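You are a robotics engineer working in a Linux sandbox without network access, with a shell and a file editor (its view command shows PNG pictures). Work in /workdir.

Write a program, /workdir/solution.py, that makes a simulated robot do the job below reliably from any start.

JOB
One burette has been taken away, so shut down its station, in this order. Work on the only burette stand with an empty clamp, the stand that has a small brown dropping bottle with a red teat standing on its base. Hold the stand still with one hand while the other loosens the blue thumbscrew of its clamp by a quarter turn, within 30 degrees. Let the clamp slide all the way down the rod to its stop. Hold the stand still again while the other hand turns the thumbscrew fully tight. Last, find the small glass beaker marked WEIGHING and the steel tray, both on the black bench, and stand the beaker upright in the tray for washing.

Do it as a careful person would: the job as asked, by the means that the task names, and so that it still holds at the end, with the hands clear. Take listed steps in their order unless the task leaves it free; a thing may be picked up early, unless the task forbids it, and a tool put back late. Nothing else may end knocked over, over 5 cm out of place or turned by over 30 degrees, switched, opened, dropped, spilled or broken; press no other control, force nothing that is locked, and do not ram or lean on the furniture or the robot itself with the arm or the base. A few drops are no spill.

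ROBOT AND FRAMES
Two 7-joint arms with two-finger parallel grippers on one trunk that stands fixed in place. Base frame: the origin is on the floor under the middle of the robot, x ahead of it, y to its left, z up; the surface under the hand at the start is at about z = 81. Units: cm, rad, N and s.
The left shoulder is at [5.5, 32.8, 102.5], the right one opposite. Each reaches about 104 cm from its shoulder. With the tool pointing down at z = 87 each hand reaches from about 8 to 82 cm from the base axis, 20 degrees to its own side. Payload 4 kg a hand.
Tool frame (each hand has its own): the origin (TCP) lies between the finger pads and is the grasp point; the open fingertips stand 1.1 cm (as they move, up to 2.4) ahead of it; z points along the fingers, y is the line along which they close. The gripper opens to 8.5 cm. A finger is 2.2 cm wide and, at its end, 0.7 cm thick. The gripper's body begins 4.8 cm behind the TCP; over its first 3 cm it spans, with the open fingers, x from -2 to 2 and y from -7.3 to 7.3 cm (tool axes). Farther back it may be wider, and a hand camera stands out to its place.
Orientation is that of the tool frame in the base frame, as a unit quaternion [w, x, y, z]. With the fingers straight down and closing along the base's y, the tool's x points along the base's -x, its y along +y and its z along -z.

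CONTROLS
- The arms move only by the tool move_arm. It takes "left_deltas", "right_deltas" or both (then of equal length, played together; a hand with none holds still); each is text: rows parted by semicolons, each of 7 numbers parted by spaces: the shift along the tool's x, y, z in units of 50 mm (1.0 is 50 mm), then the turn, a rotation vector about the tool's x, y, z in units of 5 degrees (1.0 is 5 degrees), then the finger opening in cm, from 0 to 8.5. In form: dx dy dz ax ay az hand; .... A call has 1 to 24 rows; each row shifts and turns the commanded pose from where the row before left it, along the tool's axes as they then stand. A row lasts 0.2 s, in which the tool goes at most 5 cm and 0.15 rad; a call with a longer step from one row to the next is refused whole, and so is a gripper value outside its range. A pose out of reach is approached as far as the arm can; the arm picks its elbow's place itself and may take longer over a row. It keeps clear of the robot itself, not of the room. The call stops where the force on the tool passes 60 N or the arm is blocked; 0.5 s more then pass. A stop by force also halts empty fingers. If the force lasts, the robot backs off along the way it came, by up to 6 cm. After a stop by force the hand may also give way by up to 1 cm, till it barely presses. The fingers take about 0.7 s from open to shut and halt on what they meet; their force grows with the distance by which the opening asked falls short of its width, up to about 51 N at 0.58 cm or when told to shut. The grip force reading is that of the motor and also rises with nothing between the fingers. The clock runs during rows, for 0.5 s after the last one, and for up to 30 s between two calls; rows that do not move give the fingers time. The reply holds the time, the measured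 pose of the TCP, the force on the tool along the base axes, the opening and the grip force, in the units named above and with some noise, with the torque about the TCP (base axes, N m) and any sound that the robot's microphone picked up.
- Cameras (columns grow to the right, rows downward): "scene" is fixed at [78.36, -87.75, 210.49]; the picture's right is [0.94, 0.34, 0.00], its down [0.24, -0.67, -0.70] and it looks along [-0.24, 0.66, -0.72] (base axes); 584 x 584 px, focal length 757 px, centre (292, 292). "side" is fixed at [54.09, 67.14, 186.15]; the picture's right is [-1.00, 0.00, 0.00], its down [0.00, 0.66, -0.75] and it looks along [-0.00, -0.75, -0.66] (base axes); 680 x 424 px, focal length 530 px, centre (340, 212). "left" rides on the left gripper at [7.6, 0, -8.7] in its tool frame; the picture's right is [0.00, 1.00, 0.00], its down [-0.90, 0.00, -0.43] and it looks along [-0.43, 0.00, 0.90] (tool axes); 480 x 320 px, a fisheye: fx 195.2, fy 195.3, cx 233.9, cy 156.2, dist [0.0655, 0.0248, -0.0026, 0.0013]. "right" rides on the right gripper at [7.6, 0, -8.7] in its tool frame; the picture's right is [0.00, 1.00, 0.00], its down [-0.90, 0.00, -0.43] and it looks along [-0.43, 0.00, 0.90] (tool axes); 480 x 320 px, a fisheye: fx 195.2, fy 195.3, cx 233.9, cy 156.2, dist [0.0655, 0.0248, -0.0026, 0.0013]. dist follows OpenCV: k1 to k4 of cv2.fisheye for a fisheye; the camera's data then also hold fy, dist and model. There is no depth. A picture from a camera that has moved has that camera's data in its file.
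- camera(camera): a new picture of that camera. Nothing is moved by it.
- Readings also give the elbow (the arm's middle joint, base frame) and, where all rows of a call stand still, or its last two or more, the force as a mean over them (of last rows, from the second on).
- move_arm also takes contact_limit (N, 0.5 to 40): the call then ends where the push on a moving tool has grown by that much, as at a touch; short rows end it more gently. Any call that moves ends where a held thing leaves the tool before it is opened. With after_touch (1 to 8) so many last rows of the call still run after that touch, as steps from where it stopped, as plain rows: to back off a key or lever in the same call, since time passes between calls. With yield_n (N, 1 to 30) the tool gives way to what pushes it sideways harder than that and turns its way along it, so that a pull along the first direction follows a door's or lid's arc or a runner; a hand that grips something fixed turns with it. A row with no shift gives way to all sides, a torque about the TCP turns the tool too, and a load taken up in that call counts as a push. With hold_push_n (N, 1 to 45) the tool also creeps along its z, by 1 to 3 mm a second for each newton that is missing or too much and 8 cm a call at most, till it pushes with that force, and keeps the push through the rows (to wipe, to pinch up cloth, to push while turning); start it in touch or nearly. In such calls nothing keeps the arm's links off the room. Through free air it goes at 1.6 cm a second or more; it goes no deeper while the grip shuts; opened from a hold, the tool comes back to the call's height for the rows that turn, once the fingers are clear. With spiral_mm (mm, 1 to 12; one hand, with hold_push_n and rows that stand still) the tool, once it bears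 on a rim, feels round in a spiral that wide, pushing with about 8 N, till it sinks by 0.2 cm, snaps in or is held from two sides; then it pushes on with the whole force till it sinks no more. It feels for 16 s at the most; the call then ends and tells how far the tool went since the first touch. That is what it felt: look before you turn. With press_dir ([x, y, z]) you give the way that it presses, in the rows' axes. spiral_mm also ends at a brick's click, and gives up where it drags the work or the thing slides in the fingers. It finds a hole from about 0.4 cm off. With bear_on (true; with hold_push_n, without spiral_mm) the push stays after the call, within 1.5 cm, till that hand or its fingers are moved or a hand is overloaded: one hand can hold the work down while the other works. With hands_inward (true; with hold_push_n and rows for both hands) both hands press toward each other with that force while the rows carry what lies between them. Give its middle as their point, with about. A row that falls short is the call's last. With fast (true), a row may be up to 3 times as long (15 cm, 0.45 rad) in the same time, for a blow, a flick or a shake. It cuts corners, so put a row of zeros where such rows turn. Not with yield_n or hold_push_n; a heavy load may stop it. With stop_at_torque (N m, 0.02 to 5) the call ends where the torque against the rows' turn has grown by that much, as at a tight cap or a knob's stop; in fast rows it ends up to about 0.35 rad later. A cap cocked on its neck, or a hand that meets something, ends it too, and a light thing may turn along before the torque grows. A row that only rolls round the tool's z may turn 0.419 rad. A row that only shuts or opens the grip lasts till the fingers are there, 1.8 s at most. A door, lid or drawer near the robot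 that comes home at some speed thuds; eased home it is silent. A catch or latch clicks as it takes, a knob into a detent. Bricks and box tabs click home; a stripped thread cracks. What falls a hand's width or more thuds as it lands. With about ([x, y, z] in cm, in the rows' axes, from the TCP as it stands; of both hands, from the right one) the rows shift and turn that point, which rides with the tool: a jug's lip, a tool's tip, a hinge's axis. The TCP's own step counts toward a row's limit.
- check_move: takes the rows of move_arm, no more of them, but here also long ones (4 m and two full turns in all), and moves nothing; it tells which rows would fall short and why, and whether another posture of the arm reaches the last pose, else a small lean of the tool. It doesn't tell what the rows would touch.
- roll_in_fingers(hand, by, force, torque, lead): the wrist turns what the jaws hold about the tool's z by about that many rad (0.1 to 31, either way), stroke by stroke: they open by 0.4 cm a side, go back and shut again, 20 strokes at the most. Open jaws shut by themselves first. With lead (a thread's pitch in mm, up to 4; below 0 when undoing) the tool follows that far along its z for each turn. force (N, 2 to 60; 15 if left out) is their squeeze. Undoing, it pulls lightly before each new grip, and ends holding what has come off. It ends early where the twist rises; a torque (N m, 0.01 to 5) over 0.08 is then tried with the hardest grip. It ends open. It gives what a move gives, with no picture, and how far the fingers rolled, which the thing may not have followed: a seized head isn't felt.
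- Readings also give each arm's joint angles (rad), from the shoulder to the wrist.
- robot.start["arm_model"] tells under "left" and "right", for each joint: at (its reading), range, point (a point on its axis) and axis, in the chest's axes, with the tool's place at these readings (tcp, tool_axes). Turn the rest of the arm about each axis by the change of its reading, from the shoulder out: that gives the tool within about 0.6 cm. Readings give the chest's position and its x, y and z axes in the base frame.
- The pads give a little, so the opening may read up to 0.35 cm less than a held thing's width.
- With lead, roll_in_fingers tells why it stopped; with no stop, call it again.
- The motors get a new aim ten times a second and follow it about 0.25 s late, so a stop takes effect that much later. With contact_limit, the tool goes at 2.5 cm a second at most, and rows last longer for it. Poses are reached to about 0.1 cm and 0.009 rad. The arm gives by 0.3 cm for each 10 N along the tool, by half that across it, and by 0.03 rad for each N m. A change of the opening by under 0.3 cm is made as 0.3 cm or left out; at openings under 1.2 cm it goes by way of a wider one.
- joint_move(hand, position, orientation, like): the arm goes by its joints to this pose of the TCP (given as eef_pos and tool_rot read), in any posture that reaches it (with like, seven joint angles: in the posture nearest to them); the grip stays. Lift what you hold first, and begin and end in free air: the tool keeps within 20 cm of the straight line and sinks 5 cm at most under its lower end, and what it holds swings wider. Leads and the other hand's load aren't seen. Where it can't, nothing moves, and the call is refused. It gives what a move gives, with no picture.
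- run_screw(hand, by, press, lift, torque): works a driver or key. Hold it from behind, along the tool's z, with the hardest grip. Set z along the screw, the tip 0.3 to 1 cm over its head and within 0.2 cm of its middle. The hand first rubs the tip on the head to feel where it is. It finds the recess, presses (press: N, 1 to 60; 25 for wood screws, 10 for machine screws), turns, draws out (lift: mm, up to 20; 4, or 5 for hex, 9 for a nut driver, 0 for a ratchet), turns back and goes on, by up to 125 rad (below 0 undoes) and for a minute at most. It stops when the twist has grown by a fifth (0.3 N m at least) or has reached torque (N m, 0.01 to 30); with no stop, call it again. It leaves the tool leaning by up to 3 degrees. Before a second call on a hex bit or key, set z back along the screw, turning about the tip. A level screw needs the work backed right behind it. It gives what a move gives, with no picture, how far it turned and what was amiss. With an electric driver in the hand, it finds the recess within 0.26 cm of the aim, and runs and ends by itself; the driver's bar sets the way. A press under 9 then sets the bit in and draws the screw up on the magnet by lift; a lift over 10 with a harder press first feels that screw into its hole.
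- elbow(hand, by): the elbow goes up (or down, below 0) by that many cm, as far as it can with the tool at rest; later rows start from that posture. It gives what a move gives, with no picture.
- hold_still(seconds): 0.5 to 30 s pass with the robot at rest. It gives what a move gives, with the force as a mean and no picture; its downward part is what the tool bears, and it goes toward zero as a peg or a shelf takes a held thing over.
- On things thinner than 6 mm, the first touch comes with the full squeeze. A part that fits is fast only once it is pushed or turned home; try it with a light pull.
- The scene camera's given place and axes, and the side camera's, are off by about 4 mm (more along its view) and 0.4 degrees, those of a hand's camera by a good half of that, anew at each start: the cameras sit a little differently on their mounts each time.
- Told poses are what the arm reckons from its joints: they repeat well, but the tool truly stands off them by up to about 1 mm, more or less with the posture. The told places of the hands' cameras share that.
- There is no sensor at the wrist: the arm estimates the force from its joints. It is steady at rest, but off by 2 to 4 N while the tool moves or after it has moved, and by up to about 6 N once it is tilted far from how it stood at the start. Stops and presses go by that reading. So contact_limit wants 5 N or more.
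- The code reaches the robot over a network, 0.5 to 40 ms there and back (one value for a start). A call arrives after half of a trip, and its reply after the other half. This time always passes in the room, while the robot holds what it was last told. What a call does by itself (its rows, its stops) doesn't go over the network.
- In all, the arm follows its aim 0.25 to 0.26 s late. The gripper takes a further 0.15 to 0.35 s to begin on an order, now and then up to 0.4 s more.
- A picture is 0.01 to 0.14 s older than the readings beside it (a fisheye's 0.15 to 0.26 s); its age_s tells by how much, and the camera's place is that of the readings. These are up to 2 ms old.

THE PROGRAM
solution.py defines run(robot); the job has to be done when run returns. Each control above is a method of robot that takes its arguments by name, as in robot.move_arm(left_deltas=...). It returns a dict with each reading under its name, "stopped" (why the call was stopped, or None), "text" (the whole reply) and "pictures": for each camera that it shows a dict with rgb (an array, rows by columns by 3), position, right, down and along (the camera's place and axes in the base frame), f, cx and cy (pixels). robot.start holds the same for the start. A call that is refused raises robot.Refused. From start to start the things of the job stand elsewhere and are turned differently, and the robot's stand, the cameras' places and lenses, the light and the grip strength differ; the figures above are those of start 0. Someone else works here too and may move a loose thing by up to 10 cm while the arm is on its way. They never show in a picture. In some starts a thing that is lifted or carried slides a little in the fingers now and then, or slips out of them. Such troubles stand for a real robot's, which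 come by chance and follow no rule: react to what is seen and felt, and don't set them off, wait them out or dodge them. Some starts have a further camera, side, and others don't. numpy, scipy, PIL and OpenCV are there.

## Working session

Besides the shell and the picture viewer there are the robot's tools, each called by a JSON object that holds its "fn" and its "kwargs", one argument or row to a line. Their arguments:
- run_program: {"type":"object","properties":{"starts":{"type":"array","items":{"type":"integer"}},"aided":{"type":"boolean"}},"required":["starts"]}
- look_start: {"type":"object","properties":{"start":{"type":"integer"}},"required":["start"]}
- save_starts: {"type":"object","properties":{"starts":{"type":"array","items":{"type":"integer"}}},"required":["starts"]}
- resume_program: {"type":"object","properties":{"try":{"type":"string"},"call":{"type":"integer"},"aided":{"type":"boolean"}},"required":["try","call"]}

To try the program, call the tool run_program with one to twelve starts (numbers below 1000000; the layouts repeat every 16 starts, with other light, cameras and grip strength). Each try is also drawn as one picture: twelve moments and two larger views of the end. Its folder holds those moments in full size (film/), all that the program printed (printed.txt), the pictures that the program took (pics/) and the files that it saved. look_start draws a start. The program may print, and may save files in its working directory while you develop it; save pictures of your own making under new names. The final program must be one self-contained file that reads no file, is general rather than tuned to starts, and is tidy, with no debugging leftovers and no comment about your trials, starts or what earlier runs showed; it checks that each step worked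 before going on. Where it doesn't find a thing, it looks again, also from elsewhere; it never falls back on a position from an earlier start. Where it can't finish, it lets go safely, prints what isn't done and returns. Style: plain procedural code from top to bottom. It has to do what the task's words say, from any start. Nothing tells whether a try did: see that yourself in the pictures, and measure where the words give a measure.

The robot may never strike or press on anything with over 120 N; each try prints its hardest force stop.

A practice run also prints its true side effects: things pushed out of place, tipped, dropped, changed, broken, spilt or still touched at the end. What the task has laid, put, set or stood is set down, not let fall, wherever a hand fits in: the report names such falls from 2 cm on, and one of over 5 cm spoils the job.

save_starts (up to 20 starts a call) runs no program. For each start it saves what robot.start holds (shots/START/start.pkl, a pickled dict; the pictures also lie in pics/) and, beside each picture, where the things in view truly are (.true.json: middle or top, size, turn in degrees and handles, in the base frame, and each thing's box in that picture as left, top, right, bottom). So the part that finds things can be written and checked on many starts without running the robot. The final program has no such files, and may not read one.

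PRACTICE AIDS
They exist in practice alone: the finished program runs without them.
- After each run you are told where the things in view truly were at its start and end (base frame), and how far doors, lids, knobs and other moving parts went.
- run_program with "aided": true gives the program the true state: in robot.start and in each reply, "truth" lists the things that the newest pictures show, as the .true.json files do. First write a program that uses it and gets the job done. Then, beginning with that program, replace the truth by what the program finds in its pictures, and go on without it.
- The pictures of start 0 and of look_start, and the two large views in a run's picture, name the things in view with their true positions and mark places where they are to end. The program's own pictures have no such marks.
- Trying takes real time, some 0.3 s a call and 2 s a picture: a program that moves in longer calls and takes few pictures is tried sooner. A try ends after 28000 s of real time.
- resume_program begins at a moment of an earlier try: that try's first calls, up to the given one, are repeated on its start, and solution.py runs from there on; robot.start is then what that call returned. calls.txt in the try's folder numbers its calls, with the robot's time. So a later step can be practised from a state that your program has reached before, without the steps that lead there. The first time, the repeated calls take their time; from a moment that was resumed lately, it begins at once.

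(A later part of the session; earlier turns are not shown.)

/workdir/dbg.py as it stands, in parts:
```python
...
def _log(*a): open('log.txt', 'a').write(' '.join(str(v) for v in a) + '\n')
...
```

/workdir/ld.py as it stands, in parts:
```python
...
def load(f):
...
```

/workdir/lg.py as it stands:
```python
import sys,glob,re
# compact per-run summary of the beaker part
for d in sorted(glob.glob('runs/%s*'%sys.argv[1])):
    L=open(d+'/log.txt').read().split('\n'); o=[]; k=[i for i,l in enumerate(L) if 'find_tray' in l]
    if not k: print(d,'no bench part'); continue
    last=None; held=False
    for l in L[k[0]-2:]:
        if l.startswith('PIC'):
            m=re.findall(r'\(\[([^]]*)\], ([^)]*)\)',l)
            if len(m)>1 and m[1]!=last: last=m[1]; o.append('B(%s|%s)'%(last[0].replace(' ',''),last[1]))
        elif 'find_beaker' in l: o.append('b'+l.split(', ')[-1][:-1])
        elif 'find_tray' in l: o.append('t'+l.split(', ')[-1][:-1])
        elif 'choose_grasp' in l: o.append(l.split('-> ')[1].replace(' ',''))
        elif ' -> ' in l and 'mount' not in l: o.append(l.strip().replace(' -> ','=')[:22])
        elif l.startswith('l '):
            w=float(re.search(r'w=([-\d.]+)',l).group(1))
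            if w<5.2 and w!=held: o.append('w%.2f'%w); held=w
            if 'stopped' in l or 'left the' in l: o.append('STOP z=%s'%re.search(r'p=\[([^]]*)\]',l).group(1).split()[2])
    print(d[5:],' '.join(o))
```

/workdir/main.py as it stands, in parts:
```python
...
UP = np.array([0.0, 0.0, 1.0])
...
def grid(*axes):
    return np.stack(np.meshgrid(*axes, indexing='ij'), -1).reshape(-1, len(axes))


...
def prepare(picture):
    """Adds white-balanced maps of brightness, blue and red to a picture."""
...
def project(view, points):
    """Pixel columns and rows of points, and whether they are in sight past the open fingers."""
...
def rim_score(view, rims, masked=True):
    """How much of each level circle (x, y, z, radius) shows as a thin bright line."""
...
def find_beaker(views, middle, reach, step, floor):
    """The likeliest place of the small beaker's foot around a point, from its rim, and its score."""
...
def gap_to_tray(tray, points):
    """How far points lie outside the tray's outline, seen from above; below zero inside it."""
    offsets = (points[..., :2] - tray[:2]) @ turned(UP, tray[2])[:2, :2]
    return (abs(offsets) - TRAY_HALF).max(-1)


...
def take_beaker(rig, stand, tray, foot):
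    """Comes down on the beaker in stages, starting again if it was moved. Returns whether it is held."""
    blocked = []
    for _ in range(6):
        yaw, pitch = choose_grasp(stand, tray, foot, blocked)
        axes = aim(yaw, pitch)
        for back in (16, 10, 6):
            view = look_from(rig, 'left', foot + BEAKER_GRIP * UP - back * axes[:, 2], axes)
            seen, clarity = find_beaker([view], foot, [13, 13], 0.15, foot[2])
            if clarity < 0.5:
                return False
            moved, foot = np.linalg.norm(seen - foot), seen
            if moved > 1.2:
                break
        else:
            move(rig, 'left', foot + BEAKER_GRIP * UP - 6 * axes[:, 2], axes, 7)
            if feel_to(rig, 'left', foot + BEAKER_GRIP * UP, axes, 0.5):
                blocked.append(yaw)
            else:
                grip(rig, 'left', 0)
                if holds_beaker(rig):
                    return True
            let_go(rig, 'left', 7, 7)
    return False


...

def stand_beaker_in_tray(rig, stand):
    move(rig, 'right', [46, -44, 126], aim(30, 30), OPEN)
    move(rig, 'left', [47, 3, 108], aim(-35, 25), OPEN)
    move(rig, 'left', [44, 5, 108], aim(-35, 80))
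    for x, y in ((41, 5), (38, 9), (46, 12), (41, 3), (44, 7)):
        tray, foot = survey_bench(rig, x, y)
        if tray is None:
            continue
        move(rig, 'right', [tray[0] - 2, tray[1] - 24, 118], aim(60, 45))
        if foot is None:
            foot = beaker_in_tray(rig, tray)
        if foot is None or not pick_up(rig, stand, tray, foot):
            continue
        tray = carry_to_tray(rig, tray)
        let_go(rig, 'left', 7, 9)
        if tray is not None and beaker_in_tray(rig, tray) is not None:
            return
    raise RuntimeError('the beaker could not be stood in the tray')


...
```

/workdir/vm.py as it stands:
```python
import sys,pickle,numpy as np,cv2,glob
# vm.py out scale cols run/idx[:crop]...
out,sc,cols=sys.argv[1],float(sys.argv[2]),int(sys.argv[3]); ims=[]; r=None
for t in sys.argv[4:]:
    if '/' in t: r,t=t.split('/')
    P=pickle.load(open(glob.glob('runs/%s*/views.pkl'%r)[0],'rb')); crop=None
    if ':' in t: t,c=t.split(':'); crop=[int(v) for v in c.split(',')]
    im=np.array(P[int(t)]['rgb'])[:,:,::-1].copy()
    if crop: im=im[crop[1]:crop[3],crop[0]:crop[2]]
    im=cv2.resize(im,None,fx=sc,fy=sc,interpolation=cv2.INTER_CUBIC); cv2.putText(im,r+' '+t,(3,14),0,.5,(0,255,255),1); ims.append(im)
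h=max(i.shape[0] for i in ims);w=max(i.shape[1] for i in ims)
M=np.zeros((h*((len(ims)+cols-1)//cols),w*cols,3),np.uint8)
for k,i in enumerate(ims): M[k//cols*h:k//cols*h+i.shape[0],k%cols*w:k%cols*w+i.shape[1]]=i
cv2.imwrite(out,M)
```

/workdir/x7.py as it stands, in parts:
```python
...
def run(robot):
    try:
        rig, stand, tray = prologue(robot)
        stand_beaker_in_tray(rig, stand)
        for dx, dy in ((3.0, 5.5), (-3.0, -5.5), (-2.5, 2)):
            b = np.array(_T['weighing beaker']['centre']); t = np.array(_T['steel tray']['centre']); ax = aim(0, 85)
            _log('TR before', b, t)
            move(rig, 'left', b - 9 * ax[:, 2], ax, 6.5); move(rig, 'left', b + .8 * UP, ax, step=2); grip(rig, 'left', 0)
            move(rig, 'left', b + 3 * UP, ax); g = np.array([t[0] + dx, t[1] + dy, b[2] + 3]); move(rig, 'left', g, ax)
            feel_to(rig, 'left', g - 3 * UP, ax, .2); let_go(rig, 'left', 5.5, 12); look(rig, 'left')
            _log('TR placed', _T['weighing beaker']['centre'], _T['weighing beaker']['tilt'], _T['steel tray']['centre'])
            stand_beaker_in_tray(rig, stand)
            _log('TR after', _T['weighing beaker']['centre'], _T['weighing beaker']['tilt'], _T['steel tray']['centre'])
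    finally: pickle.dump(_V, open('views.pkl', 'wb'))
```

```bash
cd /workdir && grep -n "PIC\|find_beaker" runs/026_start44/log.txt | cut -c1-70 | sed -n 16,40p; python3 vm.py v/a.png 2 3 026_start44/15:120,20,360,200 026_start44/16:120,20,360,200 026_start44/17:120,20,360,200 026_start44/18:120,20,360,200 026_start19/15:120,20,360,200 026_start19/16:120,20,360,200
```

```text
57:    find_beaker -> ([ 36.92 -20.32  81.4 ], 0.64)
68:PIC 11 left [([63.0, 7.6, 134.4], 0.0), ([40.0, -14.5, 84.4], 0), (
74:PIC 12 left [([63.0, 7.6, 134.4], 0.0), ([40.0, -14.5, 84.4], 0), (
76:PIC 13 left [([63.0, 7.6, 134.4], 0.0), ([40.0, -14.5, 84.4], 0), (
78:PIC 14 left [([63.0, 7.6, 134.4], 0.0), ([40.0, -14.5, 84.4], 0), (
80:    find_beaker -> ([31.15 46.75 81.  ], 0.06)
83:PIC 15 left [([63.0, 7.6, 134.4], 0.0), ([40.0, -14.5, 84.4], 0), (
85:    find_beaker -> ([ 39.72 -26.24  81.4 ], 0.16)
87:PIC 16 left [([63.0, 7.6, 134.4], 0.0), ([40.0, -14.5, 84.4], 0), (
89:    find_beaker -> ([ 39.69 -14.55  81.4 ], 0.37)
91:PIC 17 left [([63.0, 7.6, 134.4], 0.0), ([40.0, -14.5, 84.4], 0), (
93:    find_beaker -> ([ 39.61 -14.77  81.4 ], 0.38)
95:PIC 18 left [([63.0, 7.6, 134.4], 0.0), ([40.0, -14.5, 84.4], 0), (
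97:    find_beaker -> ([ 39.74 -14.64  81.4 ], 0.32)
100:PIC 19 left [([63.0, 7.6, 134.4], 0.0), ([40.0, -14.5, 84.4], 0), 
102:PIC 20 left [([63.0, 7.6, 134.4], 0.0), ([40.0, -14.5, 84.4], 0), 
104:PIC 21 left [([63.0, 7.6, 134.4], 0.0), ([40.0, -14.5, 84.4], 0), 
106:    find_beaker -> ([ 42.7  -18.91  81.  ], 0.10)
109:PIC 22 left [([63.0, 7.6, 134.4], 0.0), ([40.0, -14.5, 84.4], 0), 
111:    find_beaker -> ([ 39.73 -14.72  81.4 ], 0.20)
113:PIC 23 left [([63.0, 7.6, 134.4], 0.0), ([40.0, -14.5, 84.4], 0), 
115:    find_beaker -> ([ 39.68 -14.55  81.4 ], 0.36)
117:PIC 24 left [([63.0, 7.6, 134.4], 0.0), ([40.0, -14.5, 84.4], 0), 
119:    find_beaker -> ([ 39.69 -14.69  81.4 ], 0.39)
121:PIC 25 left [([63.0, 7.6, 134.4], 0.0), ([40.0, -14.5, 84.4], 0), 
```

View /workdir/v/a.png

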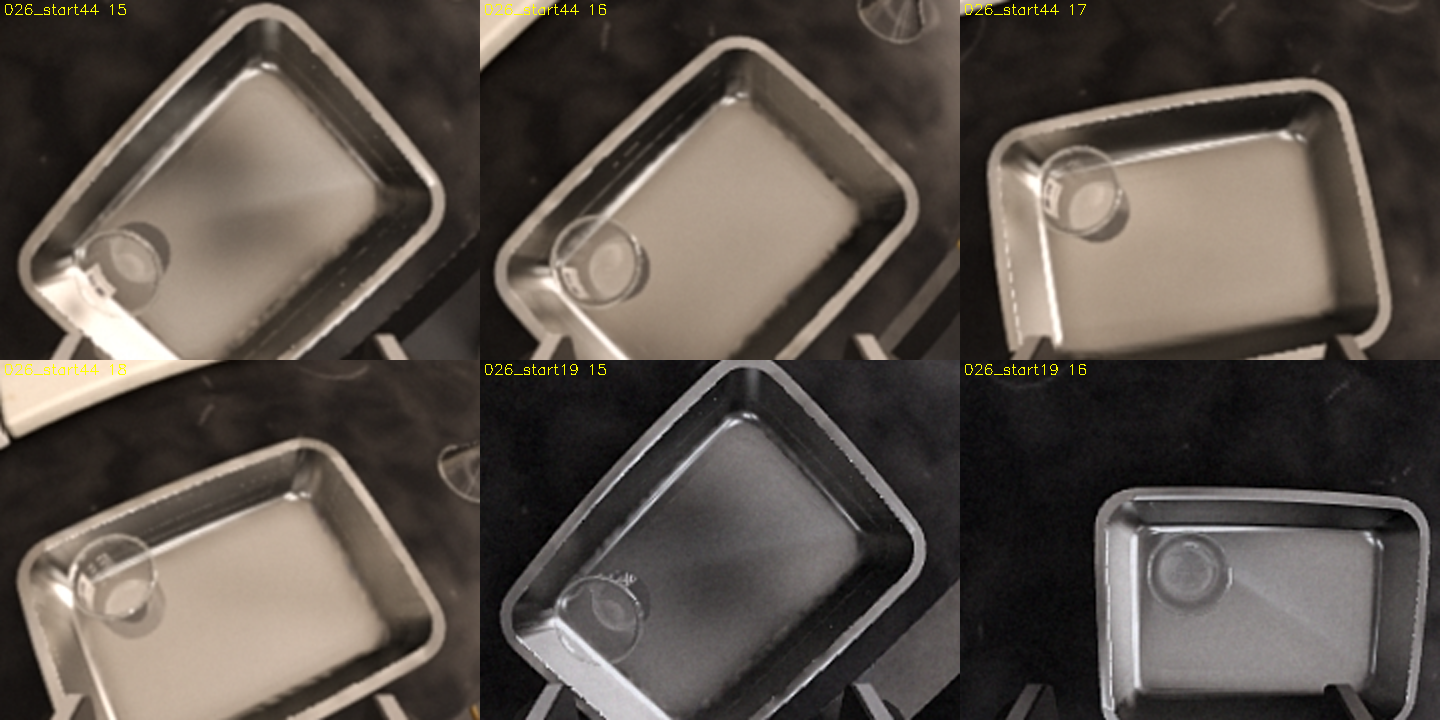

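```bash
cd /workdir && cat > e26.py <<'E'
import glob,pickle,numpy as np
exec(open('main.py').read())
rows=[]
for d in sorted(glob.glob('runs/02[0-6]_*'))+sorted(glob.glob('runs/01[34]_*')):
    try: P=pickle.load(open(d+'/views.pkl','rb'))
    except Exception: continue
    for i,p in enumerate(P):
        T=p['truth']
        if 'steel tray' not in T or 'weighing beaker' not in T or p['hand']!='left': continue
        t=np.array(T['steel tray']['centre']); b=np.array(T['weighing beaker']['centre']); tilt=T['weighing beaker']['tilt']
        pos=np.array(p['position'])
        if np.linalg.norm(pos-t)>33 or b[2]>86: continue
        v=prepare(p)
        if not project(v,t+UP*4)[2]: continue
        tray=np.array([*t[:2],90.]); inside=gap_to_tray(tray,b)<0
        xs,ys=np.arange(t[0]-7,t[0]+7,.15),np.arange(t[1]-7,t[1]+7,.15)
        rims=grid(xs,ys,[87.0],[2.4]); s=rim_score(v,rims)
        far=np.linalg.norm(rims[:,:2]-b[:2],axis=1)>1.0
        f,c=find_beaker([v],t,[7,7],.15,81.4)
        kind='out' if not inside else 'lying' if tilt>20 else 'up'
        rows.append((kind,c,np.linalg.norm(f[:2]-b[:2]),s[far].max(),d[5:],i))
for k in ('out','lying','up'):
    R=[r for r in rows if r[0]==k]
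    print(k,len(R),'score',np.round(np.percentile([r[1] for r in R],[0,10,25,50,75,90,100]),2) if R else '', 'far',np.round(np.percentile([r[3] for r in R],[50,90,100]),2) if R else '')
print([(r[4],r[5],round(r[1],2),round(r[2],1)) for r in rows if r[0]=='up' and (r[2]>.7 or r[1]<.3)])
print([(r[4],r[5],round(r[1],2)) for r in rows if r[0]=='lying'])
E
python3 e26.py
```

```text
out 13 score [0.2  0.21 0.22 0.29 0.31 0.32 0.35] far [0.25 0.3  0.31]
lying 1 score [0.2 0.2 0.2 0.2 0.2 0.2 0.2] far [0.14 0.14 0.14]
up 88 score [0.11 0.18 0.35 0.47 0.74 0.97 1.  ] far [0.14 0.19 0.26]
[('020_start44', 23, np.float32(0.13), np.float64(2.9)), ('020_start51', 23, np.float32(0.12), np.float64(4.4)), ('021_start36', 23, np.float32(0.18), np.float64(6.2)), ('025_start19', 11, np.float32(0.14), np.float64(11.0)), ('025_start44', 13, np.float32(0.11), np.float64(9.5)), ('026_start19', 11, np.float32(0.14), np.float64(11.1)), ('026_start44', 11, np.float32(0.15), np.float64(2.8)), ('026_start44', 15, np.float32(0.13), np.float64(0.3)), ('026_start44', 22, np.float32(0.2), np.float64(0.3)), ('026_start44', 29, np.float32(0.17), np.float64(11.8)), ('026_start44', 30, np.float32(0.28), np.float64(0.3)), ('026_start44', 32, np.float32(0.25), np.float64(9.1)), ('026_start44', 36, np.float32(0.2), np.float64(11.7)), ('026_start44', 37, np.float32(0.29), np.float64(0.4)), ('026_start44', 39, np.float32(0.3), np.float64(14.9)), ('026_start44', 43, np.float32(0.11), np.float64(0.3)), ('026_start44', 46, np.float32(0.29), np.float64(14.6)), ('014_start42', 21, np.float32(0.19), np.float64(6.8))]
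[('023_start36', 18, np.float32(0.2))]
```

```bash
cd /workdir && python3 - <<'E'
s = open('main.py').read()
def rep(a, b):
    global s
    assert s.count(a) == 1, a
    s = s.replace(a, b)
rep("            if clarity < 0.5:\n", "            if clarity < (0.5 if gap_to_tray(tray, seen) > 0 else 0.35):\n")
open('main.py', 'w').write(s)
s = open('x7.py').read()
rep("((3.0, 5.5), (-3.0, -5.5), (-2.5, 2))", "((1.0, 3), (-2.5, -1), (2.5, -4), (-2.5, 5))")
rep("            stand_beaker_in_tray(rig, stand)\n            _log", "            try: stand_beaker_in_tray(rig, stand)\n            except RuntimeError as e: _log('TR', e)\n            _log")
open('x7.py', 'w').write(s)
E
cat main.py dbg.py x7.py > solution.py
```

```text
(no output)
```

{"fn": "run_program", "kwargs": {
  "starts": [19,44],
  "aided": true
}}

```text
start 19: the program ran to its end; ended at 402 s after 246 calls; force stops 0; side effects: none; picture: runs/027_start19/film.png
truly, at the start (base frame, cm): burette stand middle [78.2, 15.6, 111.9], turned -90.0 degrees; third stand thumbscrew middle [73.0, 17.6, 134.4], turned to 0.0 degrees (shut 0.0, open 180.0); third stand burette clamp middle [76.5, 16.8, 134.4], slid to -0.0 (shut 0.0, open 43.0); weighing beaker middle [46.6, 22.0, 84.0], turned 76.0 degrees; steel tray top [47.0, -10.0, 81.3], turned -90.0 degrees; small glass funnel middle [50.0, -35.0, 86.1], turned -90.0 degrees; steel tray middle [47.0, -10.0, 83.1], turned -90.0 degrees; upturned acid burette clamp lever middle [73.9, -25.0, 134.4], turned to -0.5 degrees (shut 0.0, open 35.0); third stand free clamp lever middle [74.0, 23.1, 134.4], turned to -12.0 degrees (shut 0.0, open 35.0); acid burette stopcock middle [71.6, 61.2, 119.9], turned to 0.0 degrees (shut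 0.0, open 90.0); fourth stand thumbscrew middle [73.0, -16.6, 134.1], turned to -0.0 degrees (shut 0.0, open 180.0); alkali burette clamp lever middle [73.9, 44.2, 136.7], turned to -0.5 degrees (shut 0.0, open 35.0)
truly, at the end (base frame, cm): burette stand middle [78.2, 15.6, 111.9], turned -90.0 degrees; third stand thumbscrew middle [73.0, 17.6, 134.4], turned to 0.0 degrees (shut 0.0, open 180.0); third stand burette clamp middle [76.5, 16.8, 134.4], slid to -0.0 (shut 0.0, open 43.0); weighing beaker middle [47.2, -9.7, 84.4], turned -158.0 degrees; steel tray top [47.0, -10.0, 81.3], turned -90.0 degrees; steel tray middle [47.0, -10.0, 83.1], turned -90.0 degrees; small glass funnel middle [50.0, -35.0, 86.1], turned -90.0 degrees; upturned acid burette clamp lever middle [73.9, -25.0, 134.4], turned to -0.5 degrees (shut 0.0, open 35.0); burette stand middle [78.2, -14.7, 111.7], turned -90.0 degrees; fourth stand thumbscrew middle [73.0, -16.6, 134.1], turned to -0.0 degrees (shut 0.0, open 180.0); fourth stand burette clamp middle [76.5, -16.7, 134.1], slid to 0.0 (shut 0.0, open 42.0); upturned acid burette middle [74.0, -28.7, 147.0], turned 91.0 degrees; beaker middle [85.3, -35.8, 116.7], turned -122.0 degrees; amber alkali burette clamp lever middle [73.9, -8.7, 133.9], turned to -0.5 degrees (shut 0.0, open 35.0); reagent bottle middle [87.6, -29.9, 123.5], turned -136.0 degrees; amber alkali burette middle [74.0, -7.9, 139.9], turned 89.0 degrees
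truly, parts that move: third stand thumbscrew turns from 0 (shut) to 180 (open) degrees: 0 at the start, 0 to 0 on the way, 0 at the end; third stand burette clamp slides from 0 (shut) to 430 (open) mm: -0 at the start, -0 to -0 on the way, -0 at the end; upturned acid burette clamp lever turns from 0 (shut) to 35 (open) degrees: -0.5 at the start, -0.5 to -0.5 on the way, -0.5 at the end; third stand free clamp lever turns from 0 (shut) to 35 (open) degrees: -12 at the start, -12 to -12 on the way, -12 at the end; acid burette stopcock turns from 0 (shut) to 90 (open) degrees: 0 at the start, 0 to 0 on the way, 0 at the end; fourth stand thumbscrew turns from 0 (shut) to 180 (open) degrees: -0 at the start, -0 to -0 on the way, -0 at the end; alkali burette clamp lever turns from 0 (shut) to 35 (open) degrees: -0.5 at the start, -0.5 to -0.5 on the way, -0.5 at the end; upturned alkali burette clamp lever turns from 0 (shut) to 35 (open) degrees: -12 at the start, -12 to -12 on the way, -12 at the end

start 44: the program ran to its end; ended at 419 s after 264 calls; force stops 0; side effects: none; picture: runs/027_start44/film.png
truly, at the start (base frame, cm): burette stand middle [68.2, 5.6, 111.9], turned -90.0 degrees; third stand thumbscrew middle [63.0, 7.6, 134.4], turned to 0.0 degrees (shut 0.0, open 180.0); third stand burette clamp middle [66.5, 6.8, 134.4], slid to -0.0 (shut 0.0, open 43.0); weighing beaker middle [54.5, 0.6, 84.0], turned 154.0 degrees; steel tray top [37.0, -20.0, 81.3], turned -90.0 degrees; acid burette stopcock middle [61.6, 51.2, 119.9], turned to 0.0 degrees (shut 0.0, open 90.0); small glass funnel middle [40.0, -45.0, 86.1], turned -90.0 degrees; steel tray middle [37.0, -20.0, 83.1], turned -90.0 degrees; fourth stand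 thumbscrew middle [63.0, -26.6, 134.1], turned to -0.0 degrees (shut 0.0, open 180.0); upturned acid burette clamp lever middle [63.9, -35.0, 134.4], turned to -0.5 degrees (shut 0.0, open 35.0); alkali burette clamp lever middle [63.9, 34.2, 136.7], turned to -0.5 degrees (shut 0.0, open 35.0); second stand thumbscrew middle [63.0, 41.3, 136.7], turned to 0.0 degrees (shut 0.0, open 180.0); fourth stand burette clamp middle [66.5, -26.7, 134.1], slid to 0.0 (shut 0.0, open 42.0); amber alkali burette clamp lever middle [63.9, -18.7, 133.9], turned to -0.5 degrees (shut 0.0, open 35.0); second stand burette clamp middle [66.5, 41.4, 136.7], slid to 0.0 (shut 0.0, open 45.0); acid burette clamp lever middle [63.9, 48.8, 136.6], turned to -0.6 degrees (shut 0.0, open 35.0)
truly, at the end (base frame, cm): burette stand middle [68.2, 5.6, 111.9], turned -90.0 degrees; third stand thumbscrew middle [63.0, 7.6, 134.4], turned to 0.0 degrees (shut 0.0, open 180.0); third stand burette clamp middle [66.5, 6.8, 134.4], slid to -0.0 (shut 0.0, open 43.0); weighing beaker middle [37.0, -20.1, 84.4], turned -22.0 degrees; steel tray top [37.0, -20.0, 81.3], turned -90.0 degrees; steel tray middle [37.0, -20.0, 83.1], turned -90.0 degrees; small glass funnel middle [40.0, -45.0, 86.1], turned -90.0 degrees; upturned acid burette clamp lever middle [63.9, -35.0, 134.4], turned to -0.5 degrees (shut 0.0, open 35.0); burette stand middle [68.2, -24.7, 111.7], turned -90.0 degrees; fourth stand thumbscrew middle [63.0, -26.6, 134.1], turned to -0.0 degrees (shut 0.0, open 180.0); fourth stand burette clamp middle [66.5, -26.7, 134.1], slid to 0.0 (shut 0.0, open 42.0); upturned acid burette middle [64.0, -38.7, 147.0], turned 91.0 degrees; beaker middle [75.3, -45.8, 116.7], turned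 -122.0 degrees; amber alkali burette clamp lever middle [63.9, -18.7, 133.9], turned to -0.5 degrees (shut 0.0, open 35.0); reagent bottle middle [77.6, -39.9, 123.5], turned -136.0 degrees; amber alkali burette middle [64.0, -17.9, 139.9], turned 89.0 degrees
truly, parts that move: third stand thumbscrew turns from 0 (shut) to 180 (open) degrees: 0 at the start, 0 to 0 on the way, 0 at the end; third stand burette clamp slides from 0 (shut) to 430 (open) mm: -0 at the start, -0 to -0 on the way, -0 at the end; acid burette stopcock turns from 0 (shut) to 90 (open) degrees: 0 at the start, 0 to 0 on the way, 0 at the end; fourth stand thumbscrew turns from 0 (shut) to 180 (open) degrees: -0 at the start, -0 to -0 on the way, -0 at the end; upturned acid burette clamp lever turns from 0 (shut) to 35 (open) degrees: -0.5 at the start, -0.5 to -0.5 on the way, -0.5 at the end; alkali burette clamp lever turns from 0 (shut) to 35 (open) degrees: -0.5 at the start, -0.5 to -0.5 on the way, -0.5 at the end; second stand thumbscrew turns from 0 (shut) to 180 (open) degrees: 0 at the start, 0 to 0 on the way, 0 at the end; fourth stand burette clamp slides from 0 (shut) to 420 (open) mm: 0 at the start, 0 to 0 on the way, 0 at the end
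```

```bash
cd /workdir && python3 lg.py 027; grep -h "^TR" runs/027*/log.txt
```

```text
027_start19 B(46.6,22.0,84.0|0) t0.90 b0.85 (0,75) b1.00 b0.99 b1.00 w4.55 take_beaker=True w4.58 B(46.7,21.8,92.5|3) sits_well=True pick_up=True B(47.2,-9.8,92.4|3) t0.80 STOP z=85.53 B(47.2,-9.8,84.5|3) t0.64 carry_to_tray=[47.   - B(47.2,-9.8,84.4|0) t0.93 b1.00 beaker_in_tray=[47.25  w4.38 STOP z=85.19 B(48.0,-7.1,84.4|0) t0.90 b0.17 t0.93 b0.92 beaker_in_tray=[48.14  (0,75) b0.96 b0.74 b0.26 take_beaker=False pick_up=False t0.84 b0.22 t0.93 b0.87 beaker_in_tray=[48.11  (0,75) b0.97 b0.72 b0.16 take_beaker=False pick_up=False t0.81 b0.17 t0.96 b0.95 beaker_in_tray=[48.12  (0,75) b0.96 b0.73 b0.17 take_beaker=False pick_up=False t0.91 b0.16 t1.00 b0.89 beaker_in_tray=[48.11  (0,75) b0.97 b0.71 b0.35 w4.44 take_beaker=True B(48.0,-7.1,93.3|0) sits_well=True pick_up=True B(47.1,-9.6,93.3|0) t0.83 STOP z=84.56 B(47.1,-9.6,84.4|0) t0.68 carry_to_tray=[47.1 -9 t0.93 b0.99 beaker_in_tray=[47.2   w4.38 STOP z=85.19 B(44.6,-11.1,84.4|0) t0.89 b0.22 t0.98 b0.98 beaker_in_tray=[ 44.7  (0,75) b0.87 b0.99 b1.00 w4.44 take_beaker=True B(44.6,-11.1,93.3|0) sits_well=True pick_up=True B(47.1,-9.7,93.3|0) t0.82 w4.41 STOP z=84.53 B(47.2,-9.7,84.4|0) t0.67 carry_to_tray=[47.1  - t0.93 b0.98 beaker_in_tray=[47.27  w4.30 w4.38 STOP z=85.16 B(49.4,-14.1,84.4|0) t0.90 b0.45 (0,75) b0.95 b0.70 b0.59 w4.76 take_beaker=True B(49.3,-14.0,93.9|0) sits_well=True pick_up=True B(47.0,-9.5,93.8|0) t0.82 B(47.0,-9.4,84.4|0) t0.66 carry_to_tray=[47.05 - t0.93 b0.99 beaker_in_tray=[47.11  w4.38 STOP z=85.18 B(44.6,-5.1,84.4|0) t0.90 b0.18 t0.93 b0.65 beaker_in_tray=[44.76  (0,75) b0.59 b0.71 b0.81 w4.41 take_beaker=True B(44.6,-5.1,93.3|0) sits_well=True pick_up=True B(47.1,-9.7,93.3|0) t0.83 STOP z=84.56 B(47.2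,-9.7,84.4|0) t0.67 carry_to_tray=[47.05 - t0.93 b0.99 beaker_in_tray=[47.18 
027_start44 B(54.5,0.6,84.0|0) t0.48 b0.79 (0,62) b1.00 b0.96 b1.00 w4.49 take_beaker=True B(54.4,0.4,93.4|0) sits_well=True pick_up=True B(37.0,-20.2,93.3|1) t0.76 STOP z=84.46 B(37.0,-20.3,84.4|1) t0.68 carry_to_tray=[ 36.9 - B(37.0,-20.2,84.4|0) t0.93 b0.63 beaker_in_tray=[ 36.84 w4.39 STOP z=85.04 B(38.2,-16.9,84.4|0) t0.49 b0.11 t0.93 b0.59 beaker_in_tray=[ 38.01 (0,75) b0.71 b0.56 b0.09 take_beaker=False pick_up=False t0.48 b0.10 t0.87 b0.70 beaker_in_tray=[ 38.03 (0,75) b0.73 b0.53 b0.15 take_beaker=False pick_up=False t0.35 b0.10 t0.93 b0.52 beaker_in_tray=[ 38.01 (0,75) b0.70 b0.54 b0.13 take_beaker=False pick_up=False t0.54 b0.06 t0.93 b0.68 beaker_in_tray=[ 38.01 (0,75) b0.73 b0.55 b0.15 take_beaker=False pick_up=False t0.43 b0.13 t0.93 b0.55 beaker_in_tray=[ 38.05 (0,75) b0.73 b0.57 b0.15 take_beaker=False pick_up=False w4.32 w4.39 STOP z=85.05 B(34.5,-21.0,84.4|0) t0.47 b0.09 t0.93 b0.65 beaker_in_tray=[ 34.27 (0,75) b0.52 b0.81 b0.94 w4.27 take_beaker=True w4.37 B(34.4,-21.0,93.4|0) sits_well=True pick_up=True B(37.0,-20.2,93.3|0) t0.83 STOP z=84.54 B(37.1,-20.2,84.4|0) t0.68 carry_to_tray=[ 36.85  t0.93 b0.84 beaker_in_tray=[ 36.9  w4.39 w4.37 STOP z=84.98 B(39.4,-24.0,84.4|0) t0.48 b0.11 t0.93 b0.60 beaker_in_tray=[ 39.22 (0,75) b0.77 b0.53 b0.40 take_beaker=True B(39.3,-24.0,93.4|0) sits_well=True pick_up=True B(37.0,-20.1,93.3|0) t0.82 STOP z=84.59 B(37.0,-20.1,84.4|0) t0.67 carry_to_tray=[ 36.9   t0.92 b0.83 beaker_in_tray=[ 36.8  w4.44 STOP z=85.13 B(34.4,-14.9,84.4|0) t0.49 b0.10 t0.90 b0.28 t0.87 b0.60 beaker_in_tray=[ 34.2  (45,90) b0.30 take_beaker=False pick_up=False t0.50 b0.14 t0.93 b0.28 t0.87 b0.57 beaker_in_tray=[ 34.22 (0,75) b0.46 b0.65 b0.80 w4.37 take_beaker=True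 B(34.3,-15.0,93.3|0) sits_well=True pick_up=True B(37.0,-20.1,93.3|0) t0.80 STOP z=84.55 B(37.0,-20.2,84.4|0) t0.67 carry_to_tray=[ 36.85  B(37.0,-20.1,84.4|0) t0.91 b0.82 beaker_in_tray=[ 36.77
TR before [47.2 -9.8 84.4] [ 47.  -10.   83.1]
TR placed [48.0, -7.1, 84.4] 0 [47.0, -10.0, 83.1]
TR after [47.1, -9.6, 84.4] 0 [47.0, -10.0, 83.1]
TR before [47.1 -9.6 84.4] [ 47.  -10.   83.1]
TR placed [44.6, -11.1, 84.4] 0 [47.0, -10.0, 83.1]
TR after [47.2, -9.7, 84.4] 0 [47.0, -10.0, 83.1]
TR before [47.2 -9.7 84.4] [ 47.  -10.   83.1]
TR placed [49.4, -14.1, 84.4] 0 [47.0, -10.0, 83.1]
TR after [47.0, -9.4, 84.4] 0 [47.0, -10.0, 83.1]
TR before [47.  -9.4 84.4] [ 47.  -10.   83.1]
TR placed [44.6, -5.1, 84.4] 0 [47.0, -10.0, 83.1]
TR after [47.2, -9.7, 84.4] 0 [47.0, -10.0, 83.1]
TR before [ 37.  -20.2  84.4] [ 37.  -20.   83.1]
TR placed [38.2, -16.9, 84.4] 0 [37.0, -20.0, 83.1]
TR the beaker could not be stood in the tray
TR after [38.2, -16.9, 84.4] 0 [37.0, -20.0, 83.1]
TR before [ 38.2 -16.9  84.4] [ 37.  -20.   83.1]
TR placed [34.5, -21.0, 84.4] 0 [37.0, -20.0, 83.1]
TR after [37.1, -20.2, 84.4] 0 [37.0, -20.0, 83.1]
TR before [ 37.1 -20.2  84.4] [ 37.  -20.   83.1]
TR placed [39.4, -24.0, 84.4] 0 [37.0, -20.0, 83.1]
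TR after [37.0, -20.1, 84.4] 0 [37.0, -20.0, 83.1]
TR before [ 37.  -20.1  84.4] [ 37.  -20.   83.1]
TR placed [34.4, -14.9, 84.4] 0 [37.0, -20.0, 83.1]
TR after [37.0, -20.1, 84.4] 0 [37.0, -20.0, 83.1]
```

```bash
cd /workdir && grep -n "PIC\|find_beaker" runs/027_start44/log.txt | cut -c1-60 | sed -n 22,36p; python3 vm.py v/a.png 2 3 027_start44/16:120,20,360,220 027_start44/17:120,20,360,220 027_start44/18:120,20,360,220 027_start19/16:120,20,360,220 027_start19/17:120,20,360,220 027_start19/18:120,20,360,220
```

```text
83:PIC 15 left [([63.0, 7.6, 134.4], 0.0), ([38.2, -16.9, 84
85:    find_beaker -> ([ 38.01 -16.99  81.4 ], 0.59)
89:PIC 16 left [([63.0, 7.6, 134.4], 0.0), ([38.2, -16.9, 84
90:    find_beaker -> ([ 38.   -17.01  81.4 ], 0.71)
92:PIC 17 left [([63.0, 7.6, 134.4], 0.0), ([38.2, -16.9, 84
93:    find_beaker -> ([ 38.05 -16.98  81.4 ], 0.56)
95:PIC 18 left [([63.0, 7.6, 134.4], 0.0), ([38.2, -16.9, 84
96:    find_beaker -> ([ 37.55 -23.26  81.4 ], 0.09)
100:PIC 19 left [([63.0, 7.6, 134.4], 0.0), ([38.2, -16.9, 8
102:PIC 20 left [([63.0, 7.6, 134.4], 0.0), ([38.2, -16.9, 8
104:PIC 21 left [([63.0, 7.6, 134.4], 0.0), ([38.2, -16.9, 8
106:    find_beaker -> ([ 42.7  -19.36  81.  ], 0.10)
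109:PIC 22 left [([63.0, 7.6, 134.4], 0.0), ([38.2, -16.9, 8
111:    find_beaker -> ([ 38.03 -17.05  81.4 ], 0.70)
115:PIC 23 left [([63.0, 7.6, 134.4], 0.0), ([38.2, -16.9, 8
```

View /workdir/v/a.png

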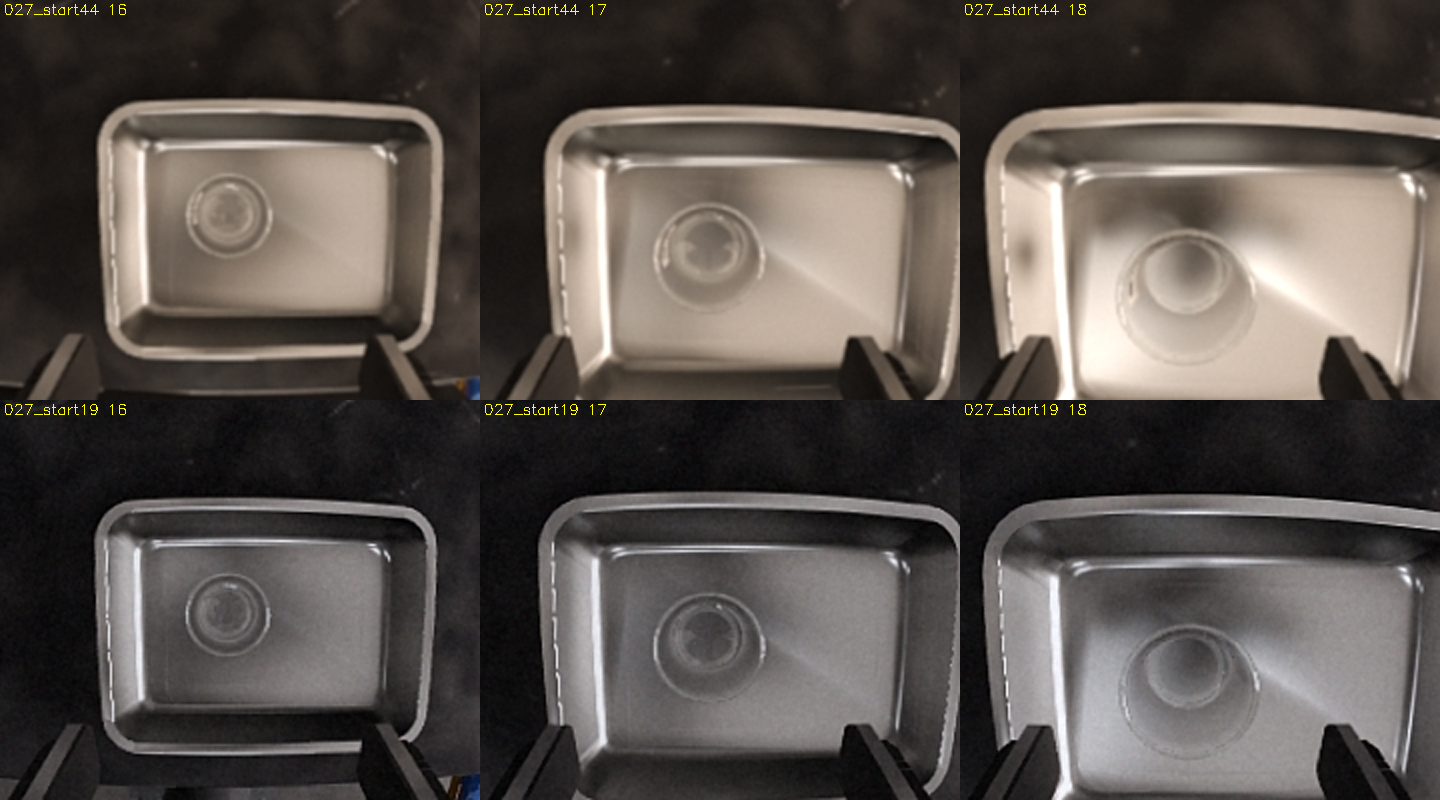

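```bash
cd /workdir && python3 - <<'E'
s = open('main.py').read()
def rep(a, b):
    global s
    assert s.count(a) == 1, a
    s = s.replace(a, b)
rep("            if clarity < (0.5 if gap_to_tray(tray, seen) > 0 else 0.35):\n", "            if clarity < faintest:\n")
rep('''    blocked = []
    for _ in range(6):
''', '''    # Against the tray's bright steel the rim is fainter, most of all from close by.
    stages, faintest = ((16, 10, 6), 0.5) if gap_to_tray(tray, foot) > 0 else ((16, 10), 0.35)
    blocked = []
    for _ in range(6):
''')
rep("for back in (16, 10, 6):", "for back in stages:")
open('main.py', 'w').write(s)
s = open('x7.py').read()
rep("((1.0, 3), (-2.5, -1), (2.5, -4), (-2.5, 5))", "((1.0, 3), (0, -3), (2.5, 1), (0, 0))")
open('x7.py', 'w').write(s)
E
cat main.py dbg.py x7.py > solution.py; cp main.py good_v4.py
```

```text
(no output)
```

{"fn": "run_program", "kwargs": {
  "starts": [44],
  "aided": true
}}

```text
start 44: the program ran to its end; ended at 388 s after 233 calls; force stops 0; side effects: none; picture: runs/028_start44/film.png
truly, at the start (base frame, cm): burette stand middle [68.2, 5.6, 111.9], turned -90.0 degrees; third stand thumbscrew middle [63.0, 7.6, 134.4], turned to 0.0 degrees (shut 0.0, open 180.0); third stand burette clamp middle [66.5, 6.8, 134.4], slid to -0.0 (shut 0.0, open 43.0); weighing beaker middle [54.5, 0.6, 84.0], turned 154.0 degrees; steel tray top [37.0, -20.0, 81.3], turned -90.0 degrees; acid burette stopcock middle [61.6, 51.2, 119.9], turned to 0.0 degrees (shut 0.0, open 90.0); small glass funnel middle [40.0, -45.0, 86.1], turned -90.0 degrees; steel tray middle [37.0, -20.0, 83.1], turned -90.0 degrees; fourth stand thumbscrew middle [63.0, -26.6, 134.1], turned to -0.0 degrees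 (shut 0.0, open 180.0); upturned acid burette clamp lever middle [63.9, -35.0, 134.4], turned to -0.5 degrees (shut 0.0, open 35.0); alkali burette clamp lever middle [63.9, 34.2, 136.7], turned to -0.5 degrees (shut 0.0, open 35.0); second stand thumbscrew middle [63.0, 41.3, 136.7], turned to 0.0 degrees (shut 0.0, open 180.0); fourth stand burette clamp middle [66.5, -26.7, 134.1], slid to 0.0 (shut 0.0, open 42.0); amber alkali burette clamp lever middle [63.9, -18.7, 133.9], turned to -0.5 degrees (shut 0.0, open 35.0); second stand burette clamp middle [66.5, 41.4, 136.7], slid to 0.0 (shut 0.0, open 45.0); acid burette clamp lever middle [63.9, 48.8, 136.6], turned to -0.6 degrees (shut 0.0, open 35.0)
truly, at the end (base frame, cm): burette stand middle [68.2, 5.6, 111.9], turned -90.0 degrees; third stand thumbscrew middle [63.0, 7.6, 134.4], turned to 0.0 degrees (shut 0.0, open 180.0); third stand burette clamp middle [66.5, 6.8, 134.4], slid to -0.0 (shut 0.0, open 43.0); weighing beaker middle [37.0, -20.3, 84.4], turned -22.0 degrees; steel tray top [37.0, -20.0, 81.3], turned -90.0 degrees; steel tray middle [37.0, -20.0, 83.1], turned -90.0 degrees; small glass funnel middle [40.0, -45.0, 86.1], turned -90.0 degrees; upturned acid burette clamp lever middle [63.9, -35.0, 134.4], turned to -0.5 degrees (shut 0.0, open 35.0); burette stand middle [68.2, -24.7, 111.7], turned -90.0 degrees; fourth stand thumbscrew middle [63.0, -26.6, 134.1], turned to -0.0 degrees (shut 0.0, open 180.0); fourth stand burette clamp middle [66.5, -26.7, 134.1], slid to 0.0 (shut 0.0, open 42.0); upturned acid burette middle [64.0, -38.7, 147.0], turned 91.0 degrees; beaker middle [75.3, -45.8, 116.7], turned -122.0 degrees; amber alkali burette clamp lever middle [63.9,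 -18.7, 133.9], turned to -0.5 degrees (shut 0.0, open 35.0); reagent bottle middle [77.6, -39.9, 123.5], turned -136.0 degrees; amber alkali burette middle [64.0, -17.9, 139.9], turned 89.0 degrees
truly, parts that move: third stand thumbscrew turns from 0 (shut) to 180 (open) degrees: 0 at the start, 0 to 0 on the way, 0 at the end; third stand burette clamp slides from 0 (shut) to 430 (open) mm: -0 at the start, -0 to -0 on the way, -0 at the end; acid burette stopcock turns from 0 (shut) to 90 (open) degrees: 0 at the start, 0 to 0 on the way, 0 at the end; fourth stand thumbscrew turns from 0 (shut) to 180 (open) degrees: -0 at the start, -0 to -0 on the way, -0 at the end; upturned acid burette clamp lever turns from 0 (shut) to 35 (open) degrees: -0.5 at the start, -0.5 to -0.5 on the way, -0.5 at the end; alkali burette clamp lever turns from 0 (shut) to 35 (open) degrees: -0.5 at the start, -0.5 to -0.5 on the way, -0.5 at the end; second stand thumbscrew turns from 0 (shut) to 180 (open) degrees: 0 at the start, 0 to 0 on the way, 0 at the end; fourth stand burette clamp slides from 0 (shut) to 420 (open) mm: 0 at the start, 0 to 0 on the way, 0 at the end
```

```bash
cd /workdir && python3 lg.py 028 | tr ' ' '\n' | grep "^b[0-9]\|take_b" | tr '\n' ' '; echo; grep -h "^TR" runs/028*/log.txt
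```

```text
b0.78 b0.75 b0.91 b0.98 take_beaker=True b0.59 b0.07 b0.61 b0.77 b0.55 take_beaker=True b0.71 b0.09 b0.72 b0.65 b0.94 take_beaker=True b0.69 b0.10 b0.76 b0.84 b0.22 take_beaker=False b0.10 b0.79 b0.75 b0.23 take_beaker=False b0.13 b0.81 b0.79 b0.21 take_beaker=False b0.10 b0.80 b0.80 b0.23 take_beaker=False b0.17 b0.80 b0.77 b0.23 take_beaker=False b0.05 b0.79 b0.76 b0.93 take_beaker=True b0.69 
TR before [ 37.1 -20.2  84.4] [ 37.  -20.   83.1]
TR placed [38.1, -17.0, 84.4] 0 [37.0, -20.0, 83.1]
TR after [36.9, -20.2, 84.4] 0 [37.0, -20.0, 83.1]
TR before [ 36.9 -20.2  84.4] [ 37.  -20.   83.1]
TR placed [36.9, -23.0, 84.4] 0 [37.0, -20.0, 83.1]
TR after [37.0, -20.2, 84.4] 0 [37.0, -20.0, 83.1]
TR before [ 37.  -20.2  84.4] [ 37.  -20.   83.1]
TR placed [39.6, -19.0, 84.4] 0 [37.0, -20.0, 83.1]
TR the beaker could not be stood in the tray
TR after [39.6, -19.0, 84.4] 0 [37.0, -20.0, 83.1]
TR before [ 39.6 -19.   84.4] [ 37.  -20.   83.1]
TR placed [37.0, -19.9, 84.4] 0 [37.0, -20.0, 83.1]
TR after [37.0, -20.3, 84.4] 0 [37.0, -20.0, 83.1]
```

```bash
cd /workdir && sed -i 's/else ((16, 10), 0.35)/else ((16,), 0.35)/' main.py && sed -i 's/((1.0, 3), (0, -3), (2.5, 1), (0, 0))/((2.5, 1), (1.5, -1), (-1, 3.5), (3, 5.5))/' x7.py && cat main.py dbg.py x7.py > solution.py; cp main.py good_v4.py
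```

```text
(no output)
```

{"fn": "run_program", "kwargs": {
  "starts": [44],
  "aided": true
}}

```text
start 44: the program ran to its end; ended at 366 s after 210 calls; force stops 0; side effects: none; picture: runs/029_start44/film.png
truly, at the start (base frame, cm): burette stand middle [68.2, 5.6, 111.9], turned -90.0 degrees; third stand thumbscrew middle [63.0, 7.6, 134.4], turned to 0.0 degrees (shut 0.0, open 180.0); third stand burette clamp middle [66.5, 6.8, 134.4], slid to -0.0 (shut 0.0, open 43.0); weighing beaker middle [54.5, 0.6, 84.0], turned 154.0 degrees; steel tray top [37.0, -20.0, 81.3], turned -90.0 degrees; acid burette stopcock middle [61.6, 51.2, 119.9], turned to 0.0 degrees (shut 0.0, open 90.0); small glass funnel middle [40.0, -45.0, 86.1], turned -90.0 degrees; steel tray middle [37.0, -20.0, 83.1], turned -90.0 degrees; fourth stand thumbscrew middle [63.0, -26.6, 134.1], turned to -0.0 degrees (shut 0.0, open 180.0); upturned acid burette clamp lever middle [63.9, -35.0, 134.4], turned to -0.5 degrees (shut 0.0, open 35.0); alkali burette clamp lever middle [63.9, 34.2, 136.7], turned to -0.5 degrees (shut 0.0, open 35.0); second stand thumbscrew middle [63.0, 41.3, 136.7], turned to 0.0 degrees (shut 0.0, open 180.0); fourth stand burette clamp middle [66.5, -26.7, 134.1], slid to 0.0 (shut 0.0, open 42.0); amber alkali burette clamp lever middle [63.9, -18.7, 133.9], turned to -0.5 degrees (shut 0.0, open 35.0); second stand burette clamp middle [66.5, 41.4, 136.7], slid to 0.0 (shut 0.0, open 45.0); acid burette clamp lever middle [63.9, 48.8, 136.6], turned to -0.6 degrees (shut 0.0, open 35.0)
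truly, at the end (base frame, cm): burette stand middle [68.2, 5.6, 111.9], turned -90.0 degrees; third stand thumbscrew middle [63.0, 7.6, 134.4], turned to 0.0 degrees (shut 0.0, open 180.0); third stand burette clamp middle [66.5, 6.8, 134.4], slid to -0.0 (shut 0.0, open 43.0); weighing beaker middle [36.7, -20.1, 84.4], turned -67.0 degrees; steel tray top [37.0, -20.0, 81.3], turned -90.0 degrees; steel tray middle [37.0, -20.0, 83.1], turned -90.0 degrees; small glass funnel middle [40.0, -45.0, 86.1], turned -90.0 degrees; upturned acid burette clamp lever middle [63.9, -35.0, 134.4], turned to -0.5 degrees (shut 0.0, open 35.0); burette stand middle [68.2, -24.7, 111.7], turned -90.0 degrees; fourth stand thumbscrew middle [63.0, -26.6, 134.1], turned to -0.0 degrees (shut 0.0, open 180.0); fourth stand burette clamp middle [66.5, -26.7, 134.1], slid to 0.0 (shut 0.0, open 42.0); upturned acid burette middle [64.0, -38.7, 147.0], turned 91.0 degrees; beaker middle [75.3, -45.8, 116.7], turned -122.0 degrees; amber alkali burette clamp lever middle [63.9, -18.7, 133.9], turned to -0.5 degrees (shut 0.0, open 35.0); reagent bottle middle [77.6, -39.9, 123.5], turned -136.0 degrees; amber alkali burette middle [64.0, -17.9, 139.9], turned 89.0 degrees
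truly, parts that move: third stand thumbscrew turns from 0 (shut) to 180 (open) degrees: 0 at the start, 0 to 0 on the way, 0 at the end; third stand burette clamp slides from 0 (shut) to 430 (open) mm: -0 at the start, -0 to -0 on the way, -0 at the end; acid burette stopcock turns from 0 (shut) to 90 (open) degrees: 0 at the start, 0 to 0 on the way, 0 at the end; fourth stand thumbscrew turns from 0 (shut) to 180 (open) degrees: -0 at the start, -0 to -0 on the way, -0 at the end; upturned acid burette clamp lever turns from 0 (shut) to 35 (open) degrees: -0.5 at the start, -0.5 to -0.5 on the way, -0.5 at the end; alkali burette clamp lever turns from 0 (shut) to 35 (open) degrees: -0.5 at the start, -0.5 to -0.5 on the way, -0.5 at the end; second stand thumbscrew turns from 0 (shut) to 180 (open) degrees: 0 at the start, 0 to 0 on the way, 0 at the end; fourth stand burette clamp slides from 0 (shut) to 420 (open) mm: 0 at the start, 0 to 0 on the way, 0 at the end
```

```bash
cd /workdir && python3 lg.py 029 | tr ' ' '\n' | grep "^b[0-9]\|take_b" | tr '\n' ' '; echo; grep -h "^TR" runs/029*/log.txt
```

```text
b0.76 b1.00 b1.00 b1.00 b0.55 b0.69 b0.74 take_beaker=True b0.65 b0.12 b0.85 b0.62 take_beaker=True b0.83 b0.13 b0.93 b0.91 take_beaker=True b0.76 b0.09 b0.34 b0.41 b0.58 take_beaker=True b0.71 b0.12 b0.24 b0.45 b0.23 take_beaker=False b0.12 b0.24 b0.43 b0.40 take_beaker=True b0.69 
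TR before [ 36.9 -20.3  84.4] [ 37.  -20.   83.1]
TR placed [39.7, -19.0, 84.4] 0 [37.0, -20.0, 83.1]
TR after [37.2, -20.3, 84.4] 0 [37.0, -20.0, 83.1]
TR before [ 37.2 -20.3  84.4] [ 37.  -20.   83.1]
TR placed [38.6, -21.0, 84.4] 0 [37.0, -20.0, 83.1]
TR after [37.2, -20.2, 84.4] 0 [37.0, -20.0, 83.1]
TR before [ 37.2 -20.2  84.4] [ 37.  -20.   83.1]
TR placed [36.2, -16.5, 84.4] 0 [37.0, -20.0, 83.1]
TR after [37.1, -20.3, 84.4] 0 [37.0, -20.0, 83.1]
TR before [ 37.1 -20.3  84.4] [ 37.  -20.   83.1]
TR placed [40.0, -14.5, 84.4] 0 [37.0, -20.0, 83.1]
TR after [36.7, -20.1, 84.4] 0 [37.0, -20.0, 83.1]
```

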